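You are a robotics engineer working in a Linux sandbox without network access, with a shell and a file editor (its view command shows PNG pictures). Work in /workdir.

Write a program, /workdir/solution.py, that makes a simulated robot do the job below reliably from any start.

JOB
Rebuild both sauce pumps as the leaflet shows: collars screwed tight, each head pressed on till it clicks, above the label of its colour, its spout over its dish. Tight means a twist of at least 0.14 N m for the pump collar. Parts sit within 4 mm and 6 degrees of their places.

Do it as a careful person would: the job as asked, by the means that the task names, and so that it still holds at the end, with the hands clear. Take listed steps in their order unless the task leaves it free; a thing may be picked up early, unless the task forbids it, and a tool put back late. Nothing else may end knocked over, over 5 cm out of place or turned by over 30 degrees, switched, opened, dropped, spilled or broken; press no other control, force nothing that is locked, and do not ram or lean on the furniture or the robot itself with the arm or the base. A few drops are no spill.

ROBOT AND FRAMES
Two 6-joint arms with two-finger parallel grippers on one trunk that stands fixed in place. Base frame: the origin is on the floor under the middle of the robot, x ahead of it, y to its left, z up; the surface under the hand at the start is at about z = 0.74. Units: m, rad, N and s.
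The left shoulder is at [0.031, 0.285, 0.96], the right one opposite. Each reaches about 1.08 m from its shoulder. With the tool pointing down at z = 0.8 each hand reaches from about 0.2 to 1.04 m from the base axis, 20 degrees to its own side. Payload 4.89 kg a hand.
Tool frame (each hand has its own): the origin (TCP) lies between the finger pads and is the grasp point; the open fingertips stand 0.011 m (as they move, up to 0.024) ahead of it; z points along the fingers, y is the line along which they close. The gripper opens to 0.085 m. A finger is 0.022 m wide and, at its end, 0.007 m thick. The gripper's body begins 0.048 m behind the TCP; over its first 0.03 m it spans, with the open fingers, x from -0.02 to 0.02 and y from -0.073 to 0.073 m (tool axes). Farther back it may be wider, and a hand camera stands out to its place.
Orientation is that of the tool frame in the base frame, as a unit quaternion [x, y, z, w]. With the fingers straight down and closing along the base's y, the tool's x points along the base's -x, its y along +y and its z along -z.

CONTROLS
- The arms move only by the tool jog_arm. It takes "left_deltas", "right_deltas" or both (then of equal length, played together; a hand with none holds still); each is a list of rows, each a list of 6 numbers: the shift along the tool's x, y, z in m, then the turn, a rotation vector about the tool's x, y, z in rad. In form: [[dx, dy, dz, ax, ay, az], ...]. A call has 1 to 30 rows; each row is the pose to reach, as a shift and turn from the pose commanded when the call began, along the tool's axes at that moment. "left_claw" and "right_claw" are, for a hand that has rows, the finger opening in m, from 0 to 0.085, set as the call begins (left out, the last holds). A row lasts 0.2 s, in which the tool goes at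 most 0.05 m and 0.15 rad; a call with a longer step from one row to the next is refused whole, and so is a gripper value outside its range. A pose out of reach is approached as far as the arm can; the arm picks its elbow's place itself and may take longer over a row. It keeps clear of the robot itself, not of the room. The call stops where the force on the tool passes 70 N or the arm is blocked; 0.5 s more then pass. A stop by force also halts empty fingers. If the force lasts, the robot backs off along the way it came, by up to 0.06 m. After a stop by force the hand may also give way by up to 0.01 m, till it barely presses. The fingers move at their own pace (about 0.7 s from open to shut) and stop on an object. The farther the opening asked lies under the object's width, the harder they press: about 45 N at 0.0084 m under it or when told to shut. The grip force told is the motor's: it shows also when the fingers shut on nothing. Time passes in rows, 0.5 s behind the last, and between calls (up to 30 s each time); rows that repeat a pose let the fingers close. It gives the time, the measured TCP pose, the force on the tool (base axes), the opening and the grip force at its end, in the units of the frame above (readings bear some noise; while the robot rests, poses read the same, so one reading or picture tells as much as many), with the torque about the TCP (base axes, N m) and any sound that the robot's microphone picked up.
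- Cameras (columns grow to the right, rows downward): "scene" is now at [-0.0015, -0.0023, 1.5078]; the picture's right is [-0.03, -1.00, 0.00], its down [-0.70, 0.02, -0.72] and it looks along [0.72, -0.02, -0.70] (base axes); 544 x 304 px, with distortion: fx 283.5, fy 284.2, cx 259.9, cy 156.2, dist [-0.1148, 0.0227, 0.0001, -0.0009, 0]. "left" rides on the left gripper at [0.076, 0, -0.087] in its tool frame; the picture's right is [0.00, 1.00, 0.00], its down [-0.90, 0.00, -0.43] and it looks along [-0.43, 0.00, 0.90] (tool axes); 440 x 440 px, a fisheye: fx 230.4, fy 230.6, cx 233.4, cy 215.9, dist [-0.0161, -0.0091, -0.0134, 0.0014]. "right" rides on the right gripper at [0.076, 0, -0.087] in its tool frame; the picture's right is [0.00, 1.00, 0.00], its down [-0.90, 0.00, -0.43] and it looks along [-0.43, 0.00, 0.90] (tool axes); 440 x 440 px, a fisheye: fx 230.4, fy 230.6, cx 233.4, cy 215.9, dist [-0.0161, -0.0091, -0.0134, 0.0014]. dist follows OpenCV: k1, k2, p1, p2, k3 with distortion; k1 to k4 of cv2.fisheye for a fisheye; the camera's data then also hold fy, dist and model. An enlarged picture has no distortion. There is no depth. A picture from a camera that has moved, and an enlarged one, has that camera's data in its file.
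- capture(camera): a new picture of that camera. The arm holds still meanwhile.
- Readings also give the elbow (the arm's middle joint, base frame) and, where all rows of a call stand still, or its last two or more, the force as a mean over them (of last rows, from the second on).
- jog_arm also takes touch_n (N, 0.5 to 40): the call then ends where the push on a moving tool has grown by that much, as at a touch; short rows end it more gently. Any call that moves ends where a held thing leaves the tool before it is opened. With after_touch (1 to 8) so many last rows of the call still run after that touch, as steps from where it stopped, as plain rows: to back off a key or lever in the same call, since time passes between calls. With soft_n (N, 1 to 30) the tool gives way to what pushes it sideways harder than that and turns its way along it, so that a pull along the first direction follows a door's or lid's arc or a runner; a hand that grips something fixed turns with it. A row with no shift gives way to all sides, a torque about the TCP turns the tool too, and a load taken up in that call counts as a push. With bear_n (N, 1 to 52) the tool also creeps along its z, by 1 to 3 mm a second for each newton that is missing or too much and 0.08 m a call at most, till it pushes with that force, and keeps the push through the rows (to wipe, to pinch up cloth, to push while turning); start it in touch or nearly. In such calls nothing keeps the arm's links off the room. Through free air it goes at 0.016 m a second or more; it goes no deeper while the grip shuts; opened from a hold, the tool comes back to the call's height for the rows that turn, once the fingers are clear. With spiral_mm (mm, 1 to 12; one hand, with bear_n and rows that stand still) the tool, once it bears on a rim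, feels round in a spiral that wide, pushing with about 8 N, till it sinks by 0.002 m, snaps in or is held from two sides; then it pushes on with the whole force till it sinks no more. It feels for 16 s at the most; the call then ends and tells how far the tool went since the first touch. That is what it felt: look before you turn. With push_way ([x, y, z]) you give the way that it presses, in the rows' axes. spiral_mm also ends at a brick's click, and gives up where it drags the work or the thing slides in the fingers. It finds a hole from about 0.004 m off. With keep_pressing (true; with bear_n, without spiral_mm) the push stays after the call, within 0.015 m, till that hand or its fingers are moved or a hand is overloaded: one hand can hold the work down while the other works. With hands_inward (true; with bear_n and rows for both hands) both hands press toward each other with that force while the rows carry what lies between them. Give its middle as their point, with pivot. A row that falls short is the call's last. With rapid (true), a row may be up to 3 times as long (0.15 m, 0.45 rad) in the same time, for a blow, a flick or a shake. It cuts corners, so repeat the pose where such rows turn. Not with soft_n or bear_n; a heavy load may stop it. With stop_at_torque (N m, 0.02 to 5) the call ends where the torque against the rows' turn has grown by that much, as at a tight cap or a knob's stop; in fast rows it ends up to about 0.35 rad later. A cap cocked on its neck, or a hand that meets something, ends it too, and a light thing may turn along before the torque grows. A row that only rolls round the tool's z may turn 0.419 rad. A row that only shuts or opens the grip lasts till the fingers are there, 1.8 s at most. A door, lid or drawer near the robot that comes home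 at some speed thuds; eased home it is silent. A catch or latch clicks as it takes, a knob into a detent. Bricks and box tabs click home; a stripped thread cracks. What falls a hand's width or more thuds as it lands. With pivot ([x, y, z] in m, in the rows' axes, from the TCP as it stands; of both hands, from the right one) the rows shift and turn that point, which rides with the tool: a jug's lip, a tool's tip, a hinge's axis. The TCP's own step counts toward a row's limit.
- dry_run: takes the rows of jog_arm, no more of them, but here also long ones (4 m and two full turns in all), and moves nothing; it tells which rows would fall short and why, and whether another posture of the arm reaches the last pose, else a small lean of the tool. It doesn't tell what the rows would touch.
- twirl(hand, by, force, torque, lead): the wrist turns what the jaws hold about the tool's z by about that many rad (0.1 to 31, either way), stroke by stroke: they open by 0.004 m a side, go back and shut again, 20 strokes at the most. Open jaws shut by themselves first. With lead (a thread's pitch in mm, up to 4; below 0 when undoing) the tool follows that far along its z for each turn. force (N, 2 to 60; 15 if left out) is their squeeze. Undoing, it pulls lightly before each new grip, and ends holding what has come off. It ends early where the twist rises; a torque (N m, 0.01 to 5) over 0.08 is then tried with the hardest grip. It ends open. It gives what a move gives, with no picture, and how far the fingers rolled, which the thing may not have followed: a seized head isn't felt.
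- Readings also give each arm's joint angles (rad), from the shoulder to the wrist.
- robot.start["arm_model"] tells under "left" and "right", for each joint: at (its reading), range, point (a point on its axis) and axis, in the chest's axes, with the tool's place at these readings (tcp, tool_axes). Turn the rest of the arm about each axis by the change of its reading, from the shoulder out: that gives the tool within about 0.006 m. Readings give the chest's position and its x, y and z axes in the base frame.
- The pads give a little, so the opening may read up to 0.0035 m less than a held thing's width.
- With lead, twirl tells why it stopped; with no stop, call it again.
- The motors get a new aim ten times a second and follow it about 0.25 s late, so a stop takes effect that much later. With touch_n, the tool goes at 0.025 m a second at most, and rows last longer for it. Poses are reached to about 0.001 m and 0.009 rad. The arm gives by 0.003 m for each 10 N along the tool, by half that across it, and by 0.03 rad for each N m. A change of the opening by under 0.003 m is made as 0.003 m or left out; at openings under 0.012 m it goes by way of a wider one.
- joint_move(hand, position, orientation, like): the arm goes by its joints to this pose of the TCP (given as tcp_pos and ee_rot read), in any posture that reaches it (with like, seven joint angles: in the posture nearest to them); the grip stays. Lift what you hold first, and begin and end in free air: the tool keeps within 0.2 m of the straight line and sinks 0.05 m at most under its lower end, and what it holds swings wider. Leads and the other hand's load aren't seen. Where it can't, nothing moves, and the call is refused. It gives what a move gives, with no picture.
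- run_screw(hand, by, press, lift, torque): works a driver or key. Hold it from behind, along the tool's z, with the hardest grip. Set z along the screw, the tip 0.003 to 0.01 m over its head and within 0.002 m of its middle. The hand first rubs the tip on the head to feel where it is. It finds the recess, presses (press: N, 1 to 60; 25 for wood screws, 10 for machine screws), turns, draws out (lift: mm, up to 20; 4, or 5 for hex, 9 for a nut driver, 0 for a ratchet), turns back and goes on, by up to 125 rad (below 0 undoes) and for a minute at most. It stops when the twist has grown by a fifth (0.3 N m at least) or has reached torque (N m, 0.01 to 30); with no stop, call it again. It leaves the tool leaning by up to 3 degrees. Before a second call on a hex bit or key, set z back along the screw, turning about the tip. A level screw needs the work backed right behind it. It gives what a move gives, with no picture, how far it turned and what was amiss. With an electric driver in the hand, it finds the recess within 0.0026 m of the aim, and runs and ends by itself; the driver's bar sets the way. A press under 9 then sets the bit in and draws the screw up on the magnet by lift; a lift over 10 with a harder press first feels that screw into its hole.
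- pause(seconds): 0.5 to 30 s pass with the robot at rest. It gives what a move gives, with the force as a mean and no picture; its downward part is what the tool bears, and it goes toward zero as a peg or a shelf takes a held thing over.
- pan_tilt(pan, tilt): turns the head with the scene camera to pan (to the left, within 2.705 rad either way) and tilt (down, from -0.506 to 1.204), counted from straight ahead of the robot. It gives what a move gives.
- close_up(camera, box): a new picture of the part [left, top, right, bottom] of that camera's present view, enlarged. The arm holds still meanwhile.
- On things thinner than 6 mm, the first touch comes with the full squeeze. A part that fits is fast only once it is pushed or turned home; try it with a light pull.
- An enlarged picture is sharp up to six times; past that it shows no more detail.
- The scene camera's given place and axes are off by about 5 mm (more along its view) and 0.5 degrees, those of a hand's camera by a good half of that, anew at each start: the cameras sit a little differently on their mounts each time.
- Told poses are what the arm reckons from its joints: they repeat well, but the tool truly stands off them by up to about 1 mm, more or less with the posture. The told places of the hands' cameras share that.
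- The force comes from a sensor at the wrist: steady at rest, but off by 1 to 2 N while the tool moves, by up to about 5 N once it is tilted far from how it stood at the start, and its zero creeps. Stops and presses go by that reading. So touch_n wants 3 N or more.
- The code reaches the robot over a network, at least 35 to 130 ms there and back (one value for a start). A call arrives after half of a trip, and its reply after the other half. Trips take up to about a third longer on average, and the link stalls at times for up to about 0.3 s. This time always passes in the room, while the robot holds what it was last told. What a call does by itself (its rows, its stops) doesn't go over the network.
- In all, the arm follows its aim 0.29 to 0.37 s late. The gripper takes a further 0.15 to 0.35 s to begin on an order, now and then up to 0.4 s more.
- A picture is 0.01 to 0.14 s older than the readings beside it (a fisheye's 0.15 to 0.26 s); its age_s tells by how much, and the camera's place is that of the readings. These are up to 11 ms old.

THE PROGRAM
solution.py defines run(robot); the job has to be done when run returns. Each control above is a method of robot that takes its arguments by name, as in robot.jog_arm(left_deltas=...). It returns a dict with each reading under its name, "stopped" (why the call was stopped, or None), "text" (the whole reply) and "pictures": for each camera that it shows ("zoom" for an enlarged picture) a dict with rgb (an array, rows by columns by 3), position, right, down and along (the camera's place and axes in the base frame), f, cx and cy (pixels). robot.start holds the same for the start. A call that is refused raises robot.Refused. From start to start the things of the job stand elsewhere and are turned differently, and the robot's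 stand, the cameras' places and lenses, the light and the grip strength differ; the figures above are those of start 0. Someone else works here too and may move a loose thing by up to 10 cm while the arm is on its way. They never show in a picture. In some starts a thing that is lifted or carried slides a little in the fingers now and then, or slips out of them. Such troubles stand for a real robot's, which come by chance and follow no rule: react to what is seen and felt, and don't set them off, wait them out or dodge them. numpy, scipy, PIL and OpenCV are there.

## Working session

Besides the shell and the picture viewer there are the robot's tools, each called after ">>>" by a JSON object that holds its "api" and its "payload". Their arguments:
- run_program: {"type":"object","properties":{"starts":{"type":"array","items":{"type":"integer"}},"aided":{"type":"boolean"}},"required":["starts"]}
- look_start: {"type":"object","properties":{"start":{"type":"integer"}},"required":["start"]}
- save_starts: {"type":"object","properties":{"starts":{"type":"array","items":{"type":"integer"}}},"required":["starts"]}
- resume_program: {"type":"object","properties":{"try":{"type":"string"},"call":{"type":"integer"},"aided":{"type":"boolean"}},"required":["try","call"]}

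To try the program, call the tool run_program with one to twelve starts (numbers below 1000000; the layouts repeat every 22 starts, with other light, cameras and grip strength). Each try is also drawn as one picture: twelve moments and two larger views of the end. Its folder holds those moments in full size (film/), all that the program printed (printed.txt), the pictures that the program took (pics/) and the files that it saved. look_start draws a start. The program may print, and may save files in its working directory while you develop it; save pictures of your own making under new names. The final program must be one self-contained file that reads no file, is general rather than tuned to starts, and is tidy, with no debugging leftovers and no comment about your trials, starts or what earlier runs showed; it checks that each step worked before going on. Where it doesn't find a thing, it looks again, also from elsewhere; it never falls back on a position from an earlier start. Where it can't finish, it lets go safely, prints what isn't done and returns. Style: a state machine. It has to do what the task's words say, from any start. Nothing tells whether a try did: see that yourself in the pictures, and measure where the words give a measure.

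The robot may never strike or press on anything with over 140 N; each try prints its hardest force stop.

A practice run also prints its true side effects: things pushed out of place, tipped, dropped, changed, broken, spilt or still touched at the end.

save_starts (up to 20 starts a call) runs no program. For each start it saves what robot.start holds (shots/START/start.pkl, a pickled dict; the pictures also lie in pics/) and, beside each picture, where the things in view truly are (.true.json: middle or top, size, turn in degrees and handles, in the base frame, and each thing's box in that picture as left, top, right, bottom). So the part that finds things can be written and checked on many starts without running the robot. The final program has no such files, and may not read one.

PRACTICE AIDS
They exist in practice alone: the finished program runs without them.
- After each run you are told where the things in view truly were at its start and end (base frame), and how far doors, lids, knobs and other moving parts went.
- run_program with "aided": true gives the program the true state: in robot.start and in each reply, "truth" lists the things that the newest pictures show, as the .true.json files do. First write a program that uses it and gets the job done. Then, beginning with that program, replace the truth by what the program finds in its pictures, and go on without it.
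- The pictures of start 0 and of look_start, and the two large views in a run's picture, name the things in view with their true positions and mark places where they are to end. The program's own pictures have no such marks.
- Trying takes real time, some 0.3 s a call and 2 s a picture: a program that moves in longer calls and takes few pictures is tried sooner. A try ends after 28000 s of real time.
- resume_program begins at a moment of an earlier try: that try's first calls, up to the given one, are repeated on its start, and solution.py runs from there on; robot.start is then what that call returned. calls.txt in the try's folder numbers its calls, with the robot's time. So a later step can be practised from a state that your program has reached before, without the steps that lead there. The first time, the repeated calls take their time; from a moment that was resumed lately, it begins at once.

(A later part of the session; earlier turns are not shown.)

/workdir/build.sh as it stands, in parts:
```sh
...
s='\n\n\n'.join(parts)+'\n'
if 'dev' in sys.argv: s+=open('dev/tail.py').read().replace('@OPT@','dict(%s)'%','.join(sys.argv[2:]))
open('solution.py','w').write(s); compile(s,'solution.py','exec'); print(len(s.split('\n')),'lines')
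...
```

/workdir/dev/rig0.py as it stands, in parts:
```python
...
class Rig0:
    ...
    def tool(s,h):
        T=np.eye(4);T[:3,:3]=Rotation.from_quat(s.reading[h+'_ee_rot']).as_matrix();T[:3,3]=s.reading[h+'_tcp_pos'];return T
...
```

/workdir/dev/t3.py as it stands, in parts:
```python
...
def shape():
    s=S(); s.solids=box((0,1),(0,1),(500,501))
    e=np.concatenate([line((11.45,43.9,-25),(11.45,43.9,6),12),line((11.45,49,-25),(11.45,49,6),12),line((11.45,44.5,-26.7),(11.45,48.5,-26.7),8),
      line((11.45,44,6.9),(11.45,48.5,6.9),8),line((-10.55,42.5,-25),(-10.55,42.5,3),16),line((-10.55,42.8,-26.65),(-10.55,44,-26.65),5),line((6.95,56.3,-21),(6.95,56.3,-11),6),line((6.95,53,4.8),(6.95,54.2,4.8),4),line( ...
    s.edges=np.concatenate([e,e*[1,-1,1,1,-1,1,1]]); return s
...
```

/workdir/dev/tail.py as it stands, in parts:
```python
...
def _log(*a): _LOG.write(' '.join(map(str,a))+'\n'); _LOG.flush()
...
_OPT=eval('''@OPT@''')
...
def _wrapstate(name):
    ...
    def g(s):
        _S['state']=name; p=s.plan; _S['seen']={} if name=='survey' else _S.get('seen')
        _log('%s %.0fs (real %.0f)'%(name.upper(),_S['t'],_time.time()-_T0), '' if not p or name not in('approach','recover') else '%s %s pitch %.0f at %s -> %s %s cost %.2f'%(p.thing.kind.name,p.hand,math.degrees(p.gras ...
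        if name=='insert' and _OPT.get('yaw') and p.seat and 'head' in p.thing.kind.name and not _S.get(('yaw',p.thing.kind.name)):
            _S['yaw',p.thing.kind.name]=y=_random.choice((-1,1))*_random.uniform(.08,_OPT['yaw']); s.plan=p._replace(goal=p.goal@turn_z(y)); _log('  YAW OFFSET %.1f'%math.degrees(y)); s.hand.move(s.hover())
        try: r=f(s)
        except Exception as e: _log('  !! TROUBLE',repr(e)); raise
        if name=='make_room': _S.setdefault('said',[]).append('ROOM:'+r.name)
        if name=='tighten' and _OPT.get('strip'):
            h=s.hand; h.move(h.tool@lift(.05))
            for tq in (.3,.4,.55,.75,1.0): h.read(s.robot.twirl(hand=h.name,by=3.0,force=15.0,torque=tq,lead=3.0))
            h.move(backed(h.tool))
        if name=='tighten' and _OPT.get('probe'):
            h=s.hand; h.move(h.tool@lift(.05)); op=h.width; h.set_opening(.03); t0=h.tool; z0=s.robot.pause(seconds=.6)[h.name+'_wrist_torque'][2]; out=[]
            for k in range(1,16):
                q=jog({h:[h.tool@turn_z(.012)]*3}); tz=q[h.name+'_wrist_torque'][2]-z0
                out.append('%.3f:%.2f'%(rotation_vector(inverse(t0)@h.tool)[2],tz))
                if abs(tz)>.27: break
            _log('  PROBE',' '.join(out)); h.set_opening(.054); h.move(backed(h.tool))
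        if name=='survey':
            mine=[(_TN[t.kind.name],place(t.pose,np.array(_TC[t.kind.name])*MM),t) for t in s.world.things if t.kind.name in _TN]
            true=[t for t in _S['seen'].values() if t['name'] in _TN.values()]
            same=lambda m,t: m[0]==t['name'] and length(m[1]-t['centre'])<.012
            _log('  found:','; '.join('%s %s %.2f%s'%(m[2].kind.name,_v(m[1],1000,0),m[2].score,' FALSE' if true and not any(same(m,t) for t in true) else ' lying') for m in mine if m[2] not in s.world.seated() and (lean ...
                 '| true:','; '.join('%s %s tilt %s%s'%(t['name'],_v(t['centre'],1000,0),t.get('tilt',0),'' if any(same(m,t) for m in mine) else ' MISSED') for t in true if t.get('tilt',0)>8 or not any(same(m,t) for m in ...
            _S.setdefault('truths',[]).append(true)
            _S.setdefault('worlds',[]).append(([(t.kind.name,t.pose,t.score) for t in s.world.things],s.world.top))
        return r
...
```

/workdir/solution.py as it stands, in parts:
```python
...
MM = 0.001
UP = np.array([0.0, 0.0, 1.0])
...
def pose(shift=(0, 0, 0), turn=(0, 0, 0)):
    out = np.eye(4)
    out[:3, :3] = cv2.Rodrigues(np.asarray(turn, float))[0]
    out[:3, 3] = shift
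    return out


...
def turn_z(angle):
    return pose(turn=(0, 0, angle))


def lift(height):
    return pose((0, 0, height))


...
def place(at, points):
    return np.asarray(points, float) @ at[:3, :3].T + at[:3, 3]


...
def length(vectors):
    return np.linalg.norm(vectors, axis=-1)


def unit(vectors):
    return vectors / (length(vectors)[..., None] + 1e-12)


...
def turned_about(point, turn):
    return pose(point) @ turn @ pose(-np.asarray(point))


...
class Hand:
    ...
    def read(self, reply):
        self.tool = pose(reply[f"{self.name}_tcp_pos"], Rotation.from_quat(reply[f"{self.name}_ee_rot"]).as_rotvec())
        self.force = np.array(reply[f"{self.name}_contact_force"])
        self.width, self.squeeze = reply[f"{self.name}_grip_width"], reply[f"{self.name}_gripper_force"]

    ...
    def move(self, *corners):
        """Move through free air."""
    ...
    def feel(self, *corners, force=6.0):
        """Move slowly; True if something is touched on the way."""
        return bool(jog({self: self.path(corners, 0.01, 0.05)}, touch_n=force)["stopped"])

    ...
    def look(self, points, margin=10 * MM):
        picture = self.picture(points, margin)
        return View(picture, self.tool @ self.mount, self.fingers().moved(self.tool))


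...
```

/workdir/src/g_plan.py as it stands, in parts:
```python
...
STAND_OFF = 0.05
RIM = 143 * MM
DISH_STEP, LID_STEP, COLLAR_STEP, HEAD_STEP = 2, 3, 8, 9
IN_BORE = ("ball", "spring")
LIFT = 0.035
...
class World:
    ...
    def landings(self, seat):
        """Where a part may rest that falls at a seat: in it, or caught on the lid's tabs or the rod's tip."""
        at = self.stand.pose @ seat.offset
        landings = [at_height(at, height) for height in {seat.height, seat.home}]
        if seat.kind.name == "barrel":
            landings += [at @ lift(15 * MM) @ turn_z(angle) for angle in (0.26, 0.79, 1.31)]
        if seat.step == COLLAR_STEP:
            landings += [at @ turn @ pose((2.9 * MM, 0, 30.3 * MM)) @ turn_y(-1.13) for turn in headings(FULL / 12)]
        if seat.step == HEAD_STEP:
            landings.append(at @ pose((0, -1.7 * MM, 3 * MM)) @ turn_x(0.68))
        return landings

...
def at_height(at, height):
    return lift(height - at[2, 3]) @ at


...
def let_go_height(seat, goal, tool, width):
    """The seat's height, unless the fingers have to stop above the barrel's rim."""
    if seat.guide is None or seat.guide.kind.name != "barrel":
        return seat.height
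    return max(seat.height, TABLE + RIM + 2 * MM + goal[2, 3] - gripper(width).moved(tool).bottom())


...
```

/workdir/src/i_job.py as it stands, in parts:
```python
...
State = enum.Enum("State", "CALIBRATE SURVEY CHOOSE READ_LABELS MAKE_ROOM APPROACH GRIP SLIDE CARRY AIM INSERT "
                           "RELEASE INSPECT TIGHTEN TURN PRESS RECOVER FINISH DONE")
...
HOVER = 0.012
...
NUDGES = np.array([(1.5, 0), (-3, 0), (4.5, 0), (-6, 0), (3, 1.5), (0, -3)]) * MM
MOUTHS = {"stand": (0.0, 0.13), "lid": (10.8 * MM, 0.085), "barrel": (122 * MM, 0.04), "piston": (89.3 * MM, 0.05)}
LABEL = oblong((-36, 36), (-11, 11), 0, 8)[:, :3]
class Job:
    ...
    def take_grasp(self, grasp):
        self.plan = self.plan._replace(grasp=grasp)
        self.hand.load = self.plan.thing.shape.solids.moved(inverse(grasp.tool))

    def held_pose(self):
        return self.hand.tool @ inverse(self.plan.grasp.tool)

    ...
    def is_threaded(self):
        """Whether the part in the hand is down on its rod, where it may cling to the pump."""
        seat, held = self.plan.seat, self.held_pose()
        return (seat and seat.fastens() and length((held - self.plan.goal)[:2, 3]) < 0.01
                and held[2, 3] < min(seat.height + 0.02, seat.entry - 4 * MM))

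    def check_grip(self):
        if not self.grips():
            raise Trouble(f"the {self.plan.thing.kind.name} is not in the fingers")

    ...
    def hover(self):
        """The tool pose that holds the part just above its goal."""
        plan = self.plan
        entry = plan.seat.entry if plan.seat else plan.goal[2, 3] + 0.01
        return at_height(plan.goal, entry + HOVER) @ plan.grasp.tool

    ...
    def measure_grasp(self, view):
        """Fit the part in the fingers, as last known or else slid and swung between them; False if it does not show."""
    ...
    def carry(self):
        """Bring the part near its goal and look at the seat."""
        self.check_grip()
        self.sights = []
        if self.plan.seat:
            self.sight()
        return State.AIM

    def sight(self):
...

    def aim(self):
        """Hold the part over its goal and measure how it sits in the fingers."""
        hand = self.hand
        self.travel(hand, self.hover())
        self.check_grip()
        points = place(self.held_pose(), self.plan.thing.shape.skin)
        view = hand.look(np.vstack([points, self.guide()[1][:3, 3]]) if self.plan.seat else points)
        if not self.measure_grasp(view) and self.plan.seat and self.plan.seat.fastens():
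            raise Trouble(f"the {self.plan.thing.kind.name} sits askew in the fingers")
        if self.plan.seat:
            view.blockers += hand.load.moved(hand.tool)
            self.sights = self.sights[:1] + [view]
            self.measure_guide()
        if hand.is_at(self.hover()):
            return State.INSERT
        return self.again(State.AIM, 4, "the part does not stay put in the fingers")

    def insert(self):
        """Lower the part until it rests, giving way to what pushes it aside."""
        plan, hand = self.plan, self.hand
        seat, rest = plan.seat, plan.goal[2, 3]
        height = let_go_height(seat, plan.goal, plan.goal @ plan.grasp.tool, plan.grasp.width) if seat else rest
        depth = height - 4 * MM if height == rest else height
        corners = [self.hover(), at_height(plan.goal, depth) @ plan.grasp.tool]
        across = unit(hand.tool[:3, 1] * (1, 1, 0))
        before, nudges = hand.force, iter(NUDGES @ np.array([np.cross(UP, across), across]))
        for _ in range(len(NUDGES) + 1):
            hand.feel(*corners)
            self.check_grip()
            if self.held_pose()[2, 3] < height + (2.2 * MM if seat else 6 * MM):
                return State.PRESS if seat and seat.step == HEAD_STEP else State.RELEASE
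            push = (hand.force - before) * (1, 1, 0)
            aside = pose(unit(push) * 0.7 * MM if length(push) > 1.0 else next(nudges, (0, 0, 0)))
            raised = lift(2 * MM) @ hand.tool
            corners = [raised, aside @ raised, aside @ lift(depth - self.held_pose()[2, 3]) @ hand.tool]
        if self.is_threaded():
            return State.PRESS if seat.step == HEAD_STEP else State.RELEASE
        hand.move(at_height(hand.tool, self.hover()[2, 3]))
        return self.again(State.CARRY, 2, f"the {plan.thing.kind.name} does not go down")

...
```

```bash
cd /workdir && sed -n 1,219p src/f_search.py; sed -n 45,73p src/e_kinds.py
```

```text
# ---------------------------------------------------------------------------------------------
# Searching the table
# ---------------------------------------------------------------------------------------------

CHANNELS = ("edge 0", "edge 45", "edge 90", "edge 135", "blue", "dark", "light", "red", "wiry", "spot", "glint")
CELL, LAYER = 2 * MM, 4 * MM
FARTHEST = 1.2
SURE, FAIR, FAINT = 0.46, 0.35, 0.2


class Overhead:
    """A view redrawn as seen straight down from its eye, with one value per channel and cell."""

    def __init__(self, view):
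        corners = np.array([(u, v, view.focal) for u in (0, 440) for v in (0, 440)]) - [*view.centre, 0]
        rays = corners @ view.camera[:3, :3].T
        self.eye, self.height = view.eye, view.eye[2] - TABLE
        ground = view.eye[:2] + np.clip(rays[:, :2] / np.maximum(-rays[:, 2:], 1e-6), -1.6, 1.6) * self.height
        self.low = ground.min(axis=0)
        xs, ys = (np.arange(low, high, CELL / 2) for low, high in zip(self.low, ground.max(axis=0)))
        points = np.stack(np.broadcast_arrays(xs[:, None], ys[None], TABLE), axis=-1)
        smooth = 0.3 * CELL * view.focal / self.height
        image = view.sample(cv2.GaussianBlur(view.image, (0, 0), smooth), points)
        valid = view.covers(points) & ~self._blocked(view, points)
        warmth = image[..., 0] - image[..., 2]
        blue = np.median(image[valid & (warmth < np.percentile(warmth[valid], 5) + 0.2)], axis=0)
        warmth, brightness = warmth - (blue[0] - blue[2]), image.mean(axis=2) - blue.mean()
        gx, gy = np.gradient(cv2.GaussianBlur(image, (0, 0), 0.7), axis=(0, 1))
        power = (gx ** 2 + gy ** 2).sum(axis=2)
        ridge = power / (cv2.dilate(power, np.ones((3, 3))) + 0.03 ** 2)
        cos, sin = (cv2.GaussianBlur(part.sum(axis=2) * ridge / (power + 1e-9), (0, 0), 1.1) * 1.8
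                    for part in (gy ** 2 - gx ** 2, -2 * gx * gy))
        ground_colour = cv2.medianBlur((image * 45).astype(np.uint8), 35) / np.float32(45)
        neutral = np.minimum(ramp(warmth, 0.1, 0.28), ramp(warmth, 0.95, 0.7))
        channels = [cos, sin, -cos, -sin, ramp(warmth, 0.2, 0.1), np.minimum(neutral, ramp(brightness, 0.0, -0.2)),
                    np.minimum(neutral, ramp(brightness, -0.2, 0.05)), ramp(warmth, 0.6, 0.9),
                    ramp(cv2.GaussianBlur(np.minimum(np.sqrt(power), 0.12), (0, 0), 2.5), 0.02, 0.07),
                    ramp(length(cv2.GaussianBlur(image, (0, 0), 2) - ground_colour), 0.05, 0.2),
                    ramp(cv2.dilate(brightness - cv2.medianBlur(brightness, 5), np.ones((5, 5))), 0.04, 0.16)]
        self.values = (np.clip(np.dstack(channels), -1, 1) * 100 * valid[..., None]).astype(np.int8)
        self.valid = valid.astype(np.int8)

    @staticmethod
    def _blocked(view, points):
        coarse = points[::6, ::6]
        hidden = view.blockers.grown(2 * MM).hide(view.eye, coarse.reshape(-1, 3)).reshape(coarse.shape[:2])
        return np.kron(hidden, np.ones((6, 6), bool))[:points.shape[0], :points.shape[1]]

    def cells(self, axis, coordinates, height):
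        """Which of the coordinates, at a height over the table, fall on which rows or columns."""
        spread = (coordinates - self.eye[axis]) * self.height / max(self.height - height, 1e-3)
        index = np.rint((self.eye[axis] + spread - self.low[axis]) / (CELL / 2)).astype(int)
        inside = np.flatnonzero((index >= 0) & (index < self.valid.shape[axis]))
        return (slice(inside[0], inside[-1] + 1) if len(inside) else slice(0, 0)), index[inside]


def ramp(values, low, high):
    return np.clip((values - low) * (2 / (high - low)) - 1, -1, 1)


class Search:
    """Finds things in a set of views: templates on stacked layers propose, edge fits decide."""

    def __init__(self, views, low, high):
        self.views, self.overheads = views, [Overhead(view) for view in views]
        self.xs, self.ys = (np.arange(a, b, CELL) for a, b in zip(low, high))
        self.layers = {}

    def layer(self, level):
        if level not in self.layers:
            total = np.zeros((len(self.xs), len(self.ys), len(CHANNELS)), np.int16)
            count = np.zeros(total.shape[:2], np.int16)
            for overhead in self.overheads:
                rows, i = overhead.cells(0, self.xs, level * LAYER)
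                columns, j = overhead.cells(1, self.ys, level * LAYER)
                total[rows, columns] += overhead.values[i][:, j]
                count[rows, columns] += overhead.valid[i][:, j]
            mean = (total / (count[..., None] + np.float32(0.2))).astype(np.int8)
            self.layers[level] = np.moveaxis(mean, 2, 0).copy()
        return self.layers[level]

    def marks(self, shape, rest):
        """Points of a resting shape that show from above: colour marks, then level edges with their bearings."""
        above = View({"rgb": np.zeros((440, 440, 3)), "f": 2000, "cx": 220, "cy": 220}, lift(3.0) @ POINTING_DOWN)
        points, tangents, _ = above.outline(shape, rest, NOTHING)
        level = np.abs(tangents[:, 2]) < 0.4
        stride = 1 + level.sum() // 90
        coloured = [(point, CHANNELS.index(name))
                    for name, points in shape.colours.items() for point in place(rest, points)]
        return coloured, points[level][::stride], np.arctan2(tangents[level, 1], tangents[level, 0])[::stride]

    def footprint(self, clouds, margin):
        """The cells that lie under any of the clouds of points, grown or shrunk by a margin."""
        mask = np.zeros((len(self.xs), len(self.ys)), np.uint8)
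        for cloud in clouds:
            cells = (cloud[:, 1::-1] - (self.ys[0], self.xs[0])) / CELL
            cv2.fillConvexPoly(mask, cv2.convexHull(cells.astype(np.int32)), 1)
        return (cv2.dilate if margin > 0 else cv2.erode)(mask, np.ones((1 + 2 * round(abs(margin) / CELL),) * 2)) > 0

    def propose(self, kind, rest, period, allowed, number):
        """The best few poses for one way of resting, with their merits."""
        coloured, points, bearings = self.marks(kind.shape, rest)
        anchor, anchor_channel = coloured[0]
        stride = 2 if kind.radius > 0.075 else 1
        likely = allowed & (self.layer(round(anchor[2] / LAYER))[anchor_channel] > (-30 if period else -101))
        cells = np.argwhere(likely[::stride, ::stride]) * stride
        angles = np.linspace(0, period, max(1, round(period * kind.radius / (1.5 * CELL * stride))), endpoint=False)
        marks = [(point, np.full(len(angles), channel), 0.3 / len(coloured)) for point, channel in coloured]
        marks += [(point, np.rint((bearing + angles) / (math.pi / 4)).astype(int) % 4, 0.7 / len(points))
                  for point, bearing in zip(points, bearings)]
        shares = 1 + len(cells) * len(angles) // 500000
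        sifted = [self.sift(cells[share::shares], angles, anchor, marks, 4000 // shares) for share in range(shares)]
        i, j, k, merit = map(np.concatenate, zip(*sifted))
        found = []
        while len(found) < number and len(merit):
            best = merit.argmax()
            at = pose((self.xs[i[best]], self.ys[j[best]], 0)) @ turn_z(angles[k[best]]) @ pose((*-anchor[:2], TABLE))
            found.append(Thing(kind, at @ rest, float(merit[best])))
            keep = ((np.hypot(i - i[best], j - j[best]) > 5 * stride)
                    | (np.abs(wrap(angles[k] - angles[k[best]], max(period, QUARTER))) > 0.5))
            i, j, k, merit = i[keep], j[keep], k[keep], merit[keep]
        return found

    def sift(self, cells, angles, anchor, marks, enough):
        """Try the marks one by one on all cells and angles, and drop the worse candidates on the way."""
        i, j = np.repeat(cells.T, len(angles), axis=1)
        k, merit = np.tile(np.arange(len(angles)), len(cells)), np.zeros(len(i), np.float32)
        for done, index in enumerate(np.random.default_rng(0).permutation(len(marks)), 1):
            point, channels, weight = marks[index]
            offset = np.rint(np.exp(1j * angles) * complex(*(point - anchor)[:2]) / CELL)
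            rows = np.clip(i + offset.real.astype(int)[k], 0, len(self.xs) - 1)
            columns = np.clip(j + offset.imag.astype(int)[k], 0, len(self.ys) - 1)
            merit += self.layer(round(point[2] / LAYER))[channels[k], rows, columns] * np.float32(weight / 100)
            if done % 8 == 0 and len(merit) > enough:
                keep = np.argpartition(-merit, len(merit) // 4)[:len(merit) // 4]
                i, j, k, merit = i[keep], j[keep], k[keep], merit[keep]
        return i, j, k, merit

    def table_top(self):
        """The outline of the blue table top."""
        blue = (self.layer(0)[CHANNELS.index("blue")] > 30).astype(np.uint8)
        labels = cv2.connectedComponents(cv2.morphologyEx(blue, cv2.MORPH_OPEN, np.ones((7, 7))))[1]
        sizes = np.bincount(labels[labels > 0])
        cells = cv2.convexHull(np.argwhere(sizes[labels] > sizes.max() / 10).astype(np.int32))[:, 0]
        return cells * CELL + (self.xs[0], self.ys[0])

    def proposals(self, kind, rest, period, known, number, world):
        """Likely poses for one way of resting: on the table or a rack, and for a fallen kind on or over any deck."""
        fallen, overhang = kind in world.fallen, 5 * MM if is_upright(rest) else -5 * MM
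        reach = self.footprint([world.top], 0.025 if is_upright(rest) else -6 * MM)
        reach &= (self.xs < (2.0 if kind.radius > 0.1 else FARTHEST))[:, None]
        large = [thing.skin() for thing in known if thing.kind.radius > 0.075 and "rack" not in thing.kind.name]
        free = reach & ~self.footprint(large, -0.008)
        racks = [deck for thing in known if "rack" in thing.kind.name for deck in thing.decks()]

        def on_level(height, allowed, decks):
            return [thing for thing in self.propose(kind, lift(height) @ rest, period, allowed, 20)
                    if inset(world.top, thing.centre()) > -overhang and fits_in(thing, known, 0.35 if fallen else 0.08)
                    and (share_on(thing, decks) > 0.05 if decks else share_on(thing, racks) < 0.7)][:2 + number]

        low = on_level(0.0, free, []) + on_level(8 * MM, free & self.footprint(racks, 0.04), racks)
        high = [thing for other in known if fallen for deck in other.decks() for rise in (0.0, 10 * MM)
                for thing in on_level(deck[:, 2].mean() - TABLE + rise, self.footprint([deck], 0.03), [deck])[:1]]
        return low + sorted(high, key=lambda thing: -thing.score)[:4]

    def confirm(self, proposal, known, world):
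        """The proposed thing after a fit to the views. A hint has no merit of its own, and may sit in a seat."""
        fallen = proposal.kind in world.fallen
        views = [view for view in self.views if view.covers(proposal.skin()[::7]).mean() > 0.3]
        fit = locate(proposal, views, known, 3 * MM, fallen=fallen)
        score = fit.score if proposal.score is None else (fit.score + proposal.score) / 2
        thing = Thing(proposal.kind, fit.pose, score + world.trust(proposal))
        return [thing] if proposal.score is None or fits_in(thing, known, 0.3 if fallen else 0.08) else []

    def find(self, kind, known, number, world):
        """Up to that many things of a kind, best first, that take no known thing's place."""
        fallen = kind in world.fallen
        hints = [Thing(kind, at, None) for at in world.hints(kind)] if fallen else []
        candidates, found = [thing for hint in hints for thing in self.confirm(hint, known, world)], []
        for rest, period in (rest for rest in kind.rests if fallen or not is_upside_down(rest[0])):
            for proposal in self.proposals(kind, rest, period, known, number, world):
                candidates += self.confirm(proposal, known, world)
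            found = []
            for thing in sorted(candidates, key=lambda thing: -thing.score):
                if len(found) < number and fits_in(thing, found, 0.08):
                    found.append(thing)
            if len(found) == number and found[-1].score > SURE and not fallen:
                break
        return found

    def complete(self, known, world):
        """The known things and all others that show. Faint parts come last, so that they take no clear one's place."""
        known = list(known)
        for least, kind in itertools.product((FAIR, FAINT), KINDS.values()):
            number = kind.number - sum(thing.kind is kind for thing in known)
            found = self.find(kind, known, number, world) if number else []
            known += [thing for thing in found if thing.score > (FAINT if kind.radius > 0.1 else least)]
        return known


def inset(outline, point):
    """How far a point lies inside an outline, seen from above."""
    return cv2.pointPolygonTest(outline[:, :2].astype(np.float32), (float(point[0]), float(point[1])), True)


def share_on(thing, decks):
    """How much of a thing's foot is over one of the decks."""
    skin = thing.skin()
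    foot = skin[skin[:, 2] < skin[:, 2].min() + 2 * MM]
    foot = foot[::1 + len(foot) // 40]
    return max((np.mean([inset(deck, point) > -2 * MM for point in foot]) for deck in decks), default=0.0)


def fits_in(thing, others, share):
    """Whether no more than a share of a thing would run through the others."""
    near = solids_of(others, thing.centre(), thing.kind.radius)
    return (near.distance(place(thing.pose, thing.shape.core)) < 0).mean() < share


    close = [thing for thing in things if length(thing.centre() - near) < radius + thing.kind.radius]
    return sum((thing.solids() for thing in close), NOTHING)


ROUND, QUARTER, HALF, FULL = 0.0, math.pi / 2, math.pi, 2 * math.pi
HEAD_RESTS = [(turn_y(1.3), FULL), (turn_y(-1.3), FULL), (turn_y(HALF), FULL)]
KINDS = {kind.name: kind for kind in (
    Kind("stand", STAND, 1, FULL, sway=0.003, decks=[((0, -67, 12), (112, 36)), ((0, 36, 105), (112, 67))]),
    Kind("leaflet", LEAFLET, 1, QUARTER, facing=-0.75 * math.pi, sway=0.003),
    Kind("left rack", RACKS[0], 1, FULL, sway=0.003, decks=[((0, 0, 8), (62, 102))]),
    Kind("right rack", RACKS[1], 1, FULL, sway=0.003, decks=[((0, 0, 8), (62, 102))]),
    Kind("lid", LID, 2, HALF, decks=[((0, 0, 10.8), (52, 64))]),
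    Kind("red head", RED_HEAD, 1, FULL, HEAD_RESTS, sway=0.08, twist=0.11),
    Kind("barrel", BARREL, 2, QUARTER, [(turn_y(1.54), FULL), (turn_y(HALF), QUARTER)], twist=0.2),
    Kind("cream head", CREAM_HEAD, 1, FULL, HEAD_RESTS, sway=0.08, twist=0.11),
    Kind("dish", DISH, 2, ROUND, [(turn_y(HALF), ROUND)]),
    Kind("collar", COLLAR, 2, ROUND, [(turn_y(HALF), ROUND), (turn_y(QUARTER), FULL)]),
    Kind("piston", PISTON, 2, ROUND, [(turn_y(1.64), FULL)]),
    Kind("spring", SPRING, 2, ROUND, [(turn_y(QUARTER), HALF)]),
    Kind("ball", BALL, 2, ROUND, sway=0.0),
)}


def is_upright(at):
    return lean(at) < 0.6


def is_upside_down(at):
    return lean(at) > 2.3
```

```bash
cd /workdir && cp -r src bak/src12 && python3 - <<'E'
p='src/i_job.py'; s=open(p).read()
def rep(a,b):
    global s
    assert s.count(a)==1,a
    s=s.replace(a,b)
rep('''MOUTHS = {''','''TWISTS = (0.1, -0.2, 0.3, -0.4, 0.5, -0.6)
MOUTHS = {''')
rep('''        """Bring the part near its goal and look at the seat."""
        self.check_grip()
        self.sights = []
        if self.plan.seat:
            self.sight()
        return State.AIM
''','''        """Bring the part near its goal, and look at the seat and the part before they come close."""
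        self.check_grip()
        self.sights = []
        if self.plan.seat:
            self.sight()
            self.notice_slide()
        return State.AIM
''')
rep('''    def aim(self):
''','''    def notice_slide(self):
        """Take note if the part has slid so far down in the fingers that it could strike its seat."""
        grasp, held = self.plan.grasp, self.held_pose()
        self.measure_grasp(self.hand.look(place(held, self.plan.thing.shape.skin)))
        if self.held_pose()[2, 3] > held[2, 3] - HOVER / 2:
            self.take_grasp(grasp)

    def aim(self):
''')
old=s[s.index("    def insert(self):"):s.index("        if self.is_threaded():\n            return State.PRESS")]
new='''    def insert(self):
        """Lower the part until it rests. Give way to what pushes it aside; twist a flange that lands on the tabs."""
        plan, hand = self.plan, self.hand
        seat, rest = plan.seat, plan.goal[2, 3]
        height = let_go_height(seat, plan.goal, plan.goal @ plan.grasp.tool, plan.grasp.width) if seat else rest
        depth = height - 4 * MM if height == rest else height
        corners = [self.hover(), at_height(plan.goal, depth) @ plan.grasp.tool]
        across = unit(hand.tool[:3, 1] * (1, 1, 0))
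        before, nudges, twists = hand.force, iter(NUDGES @ np.array([np.cross(UP, across), across])), iter(TWISTS)
        for _ in range(len(NUDGES) + 1):
            hand.feel(*corners)
            self.check_grip()
            held, push = self.held_pose(), (hand.force - before) * (1, 1, 0)
            if held[2, 3] < height + (2.2 * MM if seat else 6 * MM):
                return State.PRESS if seat and seat.step == HEAD_STEP else State.RELEASE
            if seat and seat.kind.name == "barrel" and held[2, 3] < height + TAB_HEIGHT + 0.01:
                aside = turned_about(held[:3, 3], turn_z(next(twists, 0.0)))
            else:
                aside = pose(unit(push) * 0.7 * MM if length(push) > 1.0 else next(nudges, (0, 0, 0)))
            raised = lift(2 * MM) @ hand.tool
            corners = [raised, aside @ raised, aside @ lift(depth - held[2, 3]) @ hand.tool]
'''
rep(old,new)
open(p,'w').write(s)
p='src/g_plan.py'; s=open(p).read()
rep("RIM = 143 * MM\n","RIM = 143 * MM\nTAB_HEIGHT = 15 * MM\n")
rep("at @ lift(15 * MM) @ turn_z(angle)","at @ lift(TAB_HEIGHT) @ turn_z(angle)")
open(p,'w').write(s)
p='dev/tail.py'; s=open(p).read()
rep("        try: r=f(s)\n","""        if name=='insert' and _OPT.get('flange') and p.seat and p.thing.kind.name=='barrel':
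            y=_random.choice((-1,1))*_random.uniform(.07,_OPT['flange']); s.plan=p._replace(goal=p.goal@turn_z(y)); _log('  FLANGE OFFSET %.1f'%math.degrees(y)); s.hand.move(s.hover())
        if name=='grip' and _OPT.get('high') and p.seat and p.thing.kind.name=='piston' and p.grasp.cost<.5 and not _S.get(('high',p.seat.side)):
            _S['high',p.seat.side]=y=_random.uniform(.012,_OPT['high']); p.thing.pose=lift(y)@p.thing.pose; _log('  GRIP HIGH %.1f'%(y*1000))
        try: r=f(s)
""")
open(p,'w').write(s)
E
./build.sh && awk 'length>120' solution.py; cat build.sh; sed -n 60,135p dev/tail.py | grep -n "_OPT" | cut -c1-220; ./build.sh dev flange=0.3 high=0.021
```

```text
2273 lines
#!/bin/bash
# build.sh [dev]  -> solution.py
cd /workdir
python3 - "$@" <<'P'
import glob,sys
parts=[open(f).read().strip('\n') for f in sorted(glob.glob('src/*.py'))]
s='\n\n\n'.join(parts)+'\n'
if 'dev' in sys.argv: s+=open('dev/tail.py').read().replace('@OPT@','dict(%s)'%','.join(sys.argv[2:]))
open('solution.py','w').write(s); compile(s,'solution.py','exec'); print(len(s.split('\n')),'lines')
P
4:        if name=='tighten' and _OPT.get('strip'):
8:        if name=='tighten' and _OPT.get('probe'):
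38:    if job.taken and s is job.hand and any(k in job.plan.thing.kind.name for k in _OPT.get('kinds',('',))) and _S.get('drops',0)<_OPT.get('most',6) and _random.random()<(_OPT.get('lift',0) if at_lift else _OPT.get('dr
39:        path=s.path(corners); k=len(path) if at_lift else _random.randrange(int(len(path)*_OPT.get('late',0)),len(path)); _S['drops']=_S.get('drops',0)+1
51:    if _S['state']=='insert' and job.plan.seat and len(corners)==2 and _S.get(key,0)<_OPT.get('each',1) and _S.get('drops',0)<_OPT.get('most',6) and any(k in job.plan.thing.kind.name for k in _OPT.get('kinds',('',))) 
2401 lines
```

>>> {"api": "run_program", "payload": {"starts": [131,87,3,12], "aided": true}}

```text
start 131: the program ran to its end; ended at 2039 s after 996 calls; force stops 0; side effects: none; picture: runs/033_start131/film.png
truly, at the start (base frame, m): twin pump stand middle [0.902, 0.14, 0.792], turned -99.0 degrees; pump lid middle [0.732, 0.38, 0.753], turned -71.0 degrees; pump barrel middle [0.739, 0.492, 0.809], turned 41.0 degrees; valve ball middle [0.74, 0.151, 0.748], turned -55.0 degrees; pump spring middle [0.917, 0.374, 0.765], turned 179.0 degrees; pump piston middle [0.604, 0.315, 0.784], turned 163.0 degrees; drip dish middle [0.614, 0.232, 0.748], turned 36.0 degrees; pump lid middle [0.891, -0.079, 0.753], turned -171.0 degrees; pump barrel middle [0.627, -0.26, 0.801], turned 161.0 degrees; valve ball middle [0.781, -0.304, 0.748], turned 54.0 degrees; pump spring middle [0.66, -0.317, 0.765], turned 126.0 degrees; pump piston middle [0.627, -0.099, 0.785], turned -111.0 degrees; drip dish middle [0.722, 0.083, 0.748], turned 28.0 degrees; pump collar middle [1.011, 0.514, 0.748], turned 165.0 degrees; cream pump head middle [1.007,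 0.564, 0.769], turned 5.0 degrees; pump collar middle [0.681, -0.037, 0.748], turned 27.0 degrees
truly, at the end (base frame, m): twin pump stand middle [0.847, 0.17, 0.792], turned -99.0 degrees; pump lid middle [0.892, 0.219, 0.851], turned -100.0 degrees; pump barrel middle [0.874, 0.109, 0.822], turned 168.0 degrees; pump spring middle [0.892, 0.22, 0.81], turned -145.0 degrees; pump piston middle [0.874, 0.109, 0.879], turned 150.0 degrees; drip dish middle [0.79, 0.236, 0.76], turned 49.0 degrees; pump lid middle [0.874, 0.109, 0.851], turned 80.0 degrees; pump barrel middle [0.893, 0.219, 0.822], turned 169.0 degrees; valve ball middle [0.873, 0.109, 0.775], turned 112.0 degrees; pump piston middle [0.893, 0.219, 0.879], turned -88.0 degrees; drip dish middle [0.772, 0.126, 0.76], turned 13.0 degrees; pump collar middle [0.874, 0.109, 0.879], turned 21.0 degrees; cream pump head middle [0.852, 0.226, 0.932], turned -99.0 degrees; pump collar middle [0.893, 0.219, 0.879], turned -118.0 degrees; red pump head middle [0.832, 0.116, 0.932], turned -99.0 degrees
Both pumps are rebuilt.
there is no way to fit dish of left ; ROOM:SURVEY x2; SLIP barrel x2; SLIP piston; red head is not in fingers. x2; SLIP red head
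sim 2039 s, real 2630 s, 996 calls, 428 pics

start 87: the program ran to its end; ended at 1612 s after 897 calls; force stops 0; side effects: none; picture: runs/033_start87/film.png
truly, at the start (base frame, m): twin pump stand middle [0.902, 0.14, 0.792], turned -99.0 degrees; pump lid middle [0.732, 0.379, 0.753], turned -71.0 degrees; pump barrel middle [0.739, 0.491, 0.809], turned 41.0 degrees; valve ball middle [0.74, 0.15, 0.748], turned -55.0 degrees; pump spring middle [0.917, 0.373, 0.765], turned 179.0 degrees; pump piston middle [0.605, 0.315, 0.784], turned 163.0 degrees; drip dish middle [0.614, 0.232, 0.748], turned 36.0 degrees; pump lid middle [0.891, -0.079, 0.753], turned -171.0 degrees; pump barrel middle [0.627, -0.26, 0.801], turned 161.0 degrees; valve ball middle [0.781, -0.304, 0.748], turned 54.0 degrees; pump spring middle [0.659, -0.318, 0.765], turned 126.0 degrees; pump piston middle [0.627, -0.099, 0.785], turned -111.0 degrees; drip dish middle [0.722, 0.082, 0.748], turned 28.0 degrees; pump collar middle [1.011, 0.514, 0.748], turned 165.0 degrees; cream pump head middle [1.007, 0.564, 0.769], turned 5.0 degrees; pump collar middle [0.681, -0.038, 0.748], turned 27.0 degrees
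truly, at the end (base frame, m): twin pump stand middle [0.848, 0.17, 0.792], turned -100.0 degrees; pump lid middle [0.893, 0.22, 0.851], turned -100.0 degrees; pump barrel middle [0.893, 0.221, 0.822], turned -10.0 degrees; pump spring middle [0.892, 0.221, 0.81], turned 157.0 degrees; pump piston middle [0.893, 0.221, 0.879], turned 153.0 degrees; drip dish middle [0.773, 0.126, 0.76], turned 57.0 degrees; pump lid middle [0.875, 0.109, 0.851], turned 81.0 degrees; pump barrel middle [0.875, 0.109, 0.822], turned -97.0 degrees; valve ball middle [0.875, 0.11, 0.775], turned 103.0 degrees; pump piston middle [0.98, 0.103, 0.749], turned -162.0 degrees; drip dish middle [0.793, 0.236, 0.76], turned 18.0 degrees; pump collar middle [0.667, 0.16, 0.748], turned 90.0 degrees; cream pump head middle [0.64, 0.015, 0.763], turned -17.0 degrees; pump collar middle [0.681, -0.038, 0.748], turned 27.0 degrees; red pump head middle [0.77, -0.005, 0.754], turned -132.0 degrees
Not done: piston of the right pump, collar of the left pump, collar of the right pump, cream head of the left 
there is no way to fit dish of left ; piston is not where it was.; there is no way to fit piston of rig; piston is not where it was. x3; there is no way to fit piston of rig; piston is not where it was.; there is no way to fit piston of rig x3; piston of right pump comes no nearer; piston is not where it was.; piston of right pump comes no nearer; piston is not where it was.; piston of right pump comes no nearer; piston is not where it was.
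sim 1612 s, real 1730 s, 897 calls, 423 pics

start 3: the program ran to its end; ended at 1959 s after 909 calls; force stops 0; side effects: none; picture: runs/033_start3/film.png
truly, at the start (base frame, m): twin pump stand middle [0.839, -0.074, 0.792], turned -82.0 degrees; pump lid middle [0.799, 0.182, 0.753], turned 0.0 degrees; pump barrel middle [0.918, 0.138, 0.801], turned 103.0 degrees; valve ball middle [0.618, 0.368, 0.748], turned -23.0 degrees; pump spring middle [0.658, 0.164, 0.765], turned -43.0 degrees; pump piston middle [0.699, 0.108, 0.784], turned -71.0 degrees; drip dish middle [0.616, -0.228, 0.748], turned 4.0 degrees; pump lid middle [0.863, -0.283, 0.753], turned 99.0 degrees; pump barrel middle [0.943, -0.536, 0.801], turned -156.0 degrees; valve ball middle [0.834, -0.393, 0.756], turned 58.0 degrees; pump spring middle [0.631, -0.162, 0.765], turned -114.0 degrees; pump piston middle [0.697, -0.288, 0.785], turned -89.0 degrees; drip dish middle [0.665, -0.355, 0.748], turned -15.0 degrees; pump collar middle [0.938, 0.209, 0.748], turned -123.0 degrees; cream pump head middle [0.674, 0.285, 0.765], turned 99.0 degrees; pump collar middle [0.65, -0.069, 0.748], turned -117.0 degrees
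truly, at the end (base frame, m): twin pump stand middle [0.754, -0.074, 0.792], turned -83.0 degrees; pump lid middle [0.784, -0.014, 0.851], turned 96.0 degrees; pump barrel middle [0.784, -0.015, 0.822], turned 98.0 degrees; valve ball middle [0.783, -0.014, 0.775], turned -82.0 degrees; pump spring middle [0.784, -0.014, 0.81], turned -37.0 degrees; pump piston middle [0.798, -0.125, 0.879], turned 40.0 degrees; drip dish middle [0.682, -0.027, 0.76], turned -63.0 degrees; pump lid middle [0.798, -0.125, 0.851], turned 96.0 degrees; pump barrel middle [0.798, -0.126, 0.822], turned -175.0 degrees; valve ball middle [0.798, -0.126, 0.775], turned 28.0 degrees; pump spring middle [0.798, -0.125, 0.81], turned -133.0 degrees; pump piston middle [0.784, -0.015, 0.879], turned -70.0 degrees; drip dish middle [0.696, -0.137, 0.76], turned -8.0 degrees; pump collar middle [0.798, -0.126, 0.879], turned 61.0 degrees; cream pump head middle [0.742, -0.02, 0.933], turned -83.0 degrees; pump collar middle [0.784, -0.015, 0.879], turned 11.0 degrees
Both pumps are rebuilt.
SLIP barrel; there is no way to fit barrel of rig; ROOM:APPROACH x2; right hand has no free way.; SLIP barrel x2; SLIP piston; right arm fell short of its goal.; piston is not where it was.; SLIP red head
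sim 1959 s, real 2154 s, 909 calls, 368 pics

start 12: the program ran to its end; ended at 1243 s after 597 calls; force stops 0; side effects: none; picture: runs/033_start12/film.png
truly, at the start (base frame, m): twin pump stand middle [0.884, -0.075, 0.792], turned 4.0 degrees; pump lid middle [0.977, 0.13, 0.753], turned 13.0 degrees; pump barrel middle [0.69, 0.196, 0.801], turned -165.0 degrees; valve ball middle [0.747, 0.332, 0.748], turned -37.0 degrees; pump spring middle [0.875, 0.103, 0.765], turned 156.0 degrees; pump piston middle [0.932, 0.414, 0.784], turned -40.0 degrees; drip dish middle [0.703, -0.143, 0.748], turned -20.0 degrees; pump lid middle [0.917, -0.299, 0.753], turned -24.0 degrees; pump barrel middle [0.818, -0.44, 0.809], turned -74.0 degrees; pump spring middle [1.118, -0.394, 0.765], turned 22.0 degrees; pump piston middle [0.799, -0.605, 0.785], turned -13.0 degrees; drip dish middle [0.791, 0.112, 0.748], turned 131.0 degrees; pump collar middle [0.705, 0.093, 0.748], turned 9.0 degrees; cream pump head middle [0.743, 0.274, 0.765], turned 90.0 degrees; pump collar middle [0.728, -0.566, 0.748], turned 1.0 degrees; red pump head middle [0.74, -0.3, 0.763], turned -136.0 degrees
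truly, at the end (base frame, m): twin pump stand middle [0.782, -0.086, 0.792], turned 4.0 degrees; pump lid middle [0.836, -0.046, 0.851], turned 3.0 degrees; pump barrel middle [0.724, -0.053, 0.822], turned 93.0 degrees; pump spring middle [0.725, -0.054, 0.81], turned 121.0 degrees; pump piston middle [0.724, -0.054, 0.879], turned -77.0 degrees; drip dish middle [0.731, -0.155, 0.76], turned -106.0 degrees; pump lid middle [0.724, -0.053, 0.851], turned 3.0 degrees; pump barrel middle [0.837, -0.046, 0.822], turned 3.0 degrees; pump piston middle [0.836, -0.046, 0.879], turned -110.0 degrees; drip dish middle [0.842, -0.149, 0.76], turned -164.0 degrees; pump collar middle [0.837, -0.046, 0.879], turned 148.0 degrees; cream pump head middle [0.726, -0.096, 0.933], turned 3.0 degrees; pump collar middle [0.724, -0.053, 0.879], turned -158.0 degrees; red pump head middle [0.839, -0.088, 0.933], turned 4.0 degrees
Both pumps are rebuilt.
piston does not go down.; piston is not where it was.; right arm fell short of its goal.; SLIP piston
sim 1243 s, real 1580 s, 597 calls, 220 pics
```

```bash
cd /workdir && ./build.sh && md5sum solution.py; for d in runs/033_start*; do echo "== $d"; grep -A9 "FLANGE OFFSET" $d/log.txt | grep -v "^    fit" | awk '/FLANGE/{p=1;print;getline;next} /^RELEASE|^CARRY|^INSPECT/{p=0} p' | cut -c1-125; done
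```

```text
2273 lines
78011392c9dc14781842e41a307623d8  solution.py
== runs/033_start12
  FLANGE OFFSET -4.6
      #156 249s jog_a l n15 {'touch_n': 6.0} [724.4 -53.1 892.8] F [0.1 0.4 1.1] T [-0.07 0.03 0.05] w29.6/42 stopped in row 
      #157 252s jog_a l n9 {'touch_n': 6.0} [724.2 -53.0 882.3] F [-0.2 0.0 0.4] T [-0.04 -0.03 0.02] w29.6/42 stopped in row
  FLANGE OFFSET -13.6
      #174 288s jog_a r n15 {'touch_n': 6.0} [835.9 -46.2 898.0] F [-0.6 -0.4 1.3] T [0.03 0.00 0.02] w29.6/42 stopped in row
      #175 290s jog_a r n10 {'touch_n': 6.0} [836.1 -46.2 895.6] F [-1.0 -0.3 1.3] T [0.03 -0.05 0.05] w29.6/42 stopped in ro
      #176 293s jog_a r n11 {'touch_n': 6.0} [835.9 -46.4 898.1] F [-0.6 -0.3 1.5] T [0.04 0.02 0.01] w29.6/42 stopped in row
      #177 297s jog_a r n14 {'touch_n': 6.0} [836.1 -46.5 883.1] F [-0.2 -0.2 1.4] T [0.03 -0.07 0.01] w29.6/42 stopped in ro
== runs/033_start131
  FLANGE OFFSET -12.1
      #371 649s jog_a l n14 {'touch_n': 6.0} [891.6 220.5 897.6] F [0.5 -0.9 0.7] T [0.14 0.04 0.01] w29.7/31 stopped in row 
      #372 651s jog_a l n10 {'touch_n': 6.0} [891.1 220.3 895.1] F [-0.4 -0.6 0.1] T [0.13 -0.01 0.04] w29.7/30 stopped in ro
      #373 654s jog_a l n11 {'touch_n': 6.0} [891.4 220.6 897.7] F [1.0 -0.4 0.5] T [0.06 0.01 -0.01] w29.7/31 stopped in row
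      #374 658s jog_a l n14 {'touch_n': 6.0} [891.3 220.1 882.6] F [0.0 -0.8 0.6] T [0.14 -0.01 0.03] w29.7/30 stopped in row
  FLANGE OFFSET -6.1
      #392 697s jog_a l n15 {'touch_n': 6.0} [867.6 111.4 900.2] F [0.2 -0.3 0.1] T [0.11 0.04 0.05] w29.7/33 stopped in row 
      #393 700s jog_a l n9 {'touch_n': 6.0} [867.7 110.0 888.5] F [0.8 -0.3 0.3] T [0.17 0.05 0.01] w29.7/33 stopped in row 9
== runs/033_start3
  FLANGE OFFSET -6.2
      #193 322s jog_a l n15 {'touch_n': 6.0} [837.6 -34.1 893.7] F [-0.3 0.4 0.1] T [-0.05 0.00 0.01] w29.7/35 stopped in row
      #194 325s jog_a l n9 {'touch_n': 6.0} [838.1 -33.7 882.3] F [-0.3 0.5 4.4] T [-0.04 0.00 -0.05] w29.7/34  
  FLANGE OFFSET 4.5
      #455 898s jog_a l n15 {'touch_n': 6.0} [791.2 -125.3 892.8] F [0.7 0.2 0.4] T [0.04 0.01 -0.09] w29.7/37 stopped in row
      #456 901s jog_a l n9 {'touch_n': 6.0} [791.5 -126.1 895.6] F [-0.3 0.2 0.8] T [0.07 -0.05 -0.06] w29.7/37 stopped in ro
      #457 904s jog_a l n11 {'touch_n': 6.0} [791.5 -124.9 882.4] F [0.9 0.4 0.3] T [0.03 0.08 -0.04] w29.7/37 stopped in row
== runs/033_start87
  FLANGE OFFSET 14.9
      #215 355s jog_a l n15 {'touch_n': 6.0} [893.1 219.4 897.2] F [0.3 -0.2 0.9] T [0.03 0.07 -0.01] w29.6/31 stopped in row
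      #216 357s jog_a l n10 {'touch_n': 6.0} [893.2 219.3 897.5] F [-0.7 0.1 1.0] T [-0.03 -0.05 -0.03] w29.6/31 stopped in r
      #217 360s jog_a l n12 {'touch_n': 6.0} [893.6 219.2 895.5] F [-0.4 0.0 1.0] T [0.00 0.00 -0.05] w29.6/30 stopped in row
      #218 363s jog_a l n13 {'touch_n': 6.0} [893.6 219.9 897.4] F [-0.2 0.1 0.4] T [0.01 -0.01 -0.03] w29.6/30 stopped in ro
      #219 367s jog_a l n16 {'touch_n': 6.0} [893.6 219.7 891.8] F [0.6 -0.3 -0.9] T [0.06 0.01 -0.03] w29.6/30 stopped in ro
      #220 371s jog_a l n17 {'touch_n': 6.0} [893.1 219.3 896.7] F [0.3 -0.2 0.9] T [0.02 0.06 -0.02] w28.8/36 stopped in row
      #221 375s jog_a l n19 {'touch_n': 6.0} [893.6 218.6 897.6] F [-0.5 -0.6 0.4] T [0.06 -0.08 -0.03] w28.8/35 stopped in r
      #222 377s jog_a l n5  [892.8 218.4 997.4] F [-0.1 -0.2 -0.3] T [0.04 -0.04 -0.02] w28.8/35  
--
  FLANGE OFFSET 6.9
      #231 390s jog_a l n15 {'touch_n': 6.0} [893.9 218.5 894.2] F [-0.6 -0.6 1.4] T [0.06 0.04 -0.07] w28.8/36 stopped in ro
      #232 392s jog_a l n9 {'touch_n': 6.0} [893.6 218.3 896.9] F [-0.8 -0.1 1.2] T [0.00 -0.02 -0.07] w28.8/35 stopped in ro
      #233 396s jog_a l n12 {'touch_n': 6.0} [893.9 218.5 882.2] F [0.1 -0.7 0.5] T [0.11 -0.01 -0.02] w28.8/35 stopped in ro
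  FLANGE OFFSET 11.2
      #248 427s jog_a l n15 {'touch_n': 6.0} [873.0 108.7 897.0] F [-0.5 -0.1 1.4] T [0.07 -0.05 -0.01] w29.6/32 stopped in r
      #249 429s jog_a l n10 {'touch_n': 6.0} [872.7 108.1 897.1] F [-0.1 -0.6 0.8] T [0.11 -0.03 -0.02] w29.6/32 stopped in r
      #250 432s jog_a l n12 {'touch_n': 6.0} [872.7 109.2 894.9] F [0.6 -0.6 0.6] T [0.12 -0.01 -0.05] w29.6/32 stopped in ro
      #251 435s jog_a l n13 {'touch_n': 6.0} [872.8 108.8 897.3] F [-0.5 -0.8 1.2] T [0.12 -0.07 -0.02] w29.6/32 stopped in r
      #252 439s jog_a l n16 {'touch_n': 6.0} [872.8 109.7 881.9] F [0.4 -0.8 0.5] T [0.14 0.02 0.00] w29.6/32 stopped in row 
```

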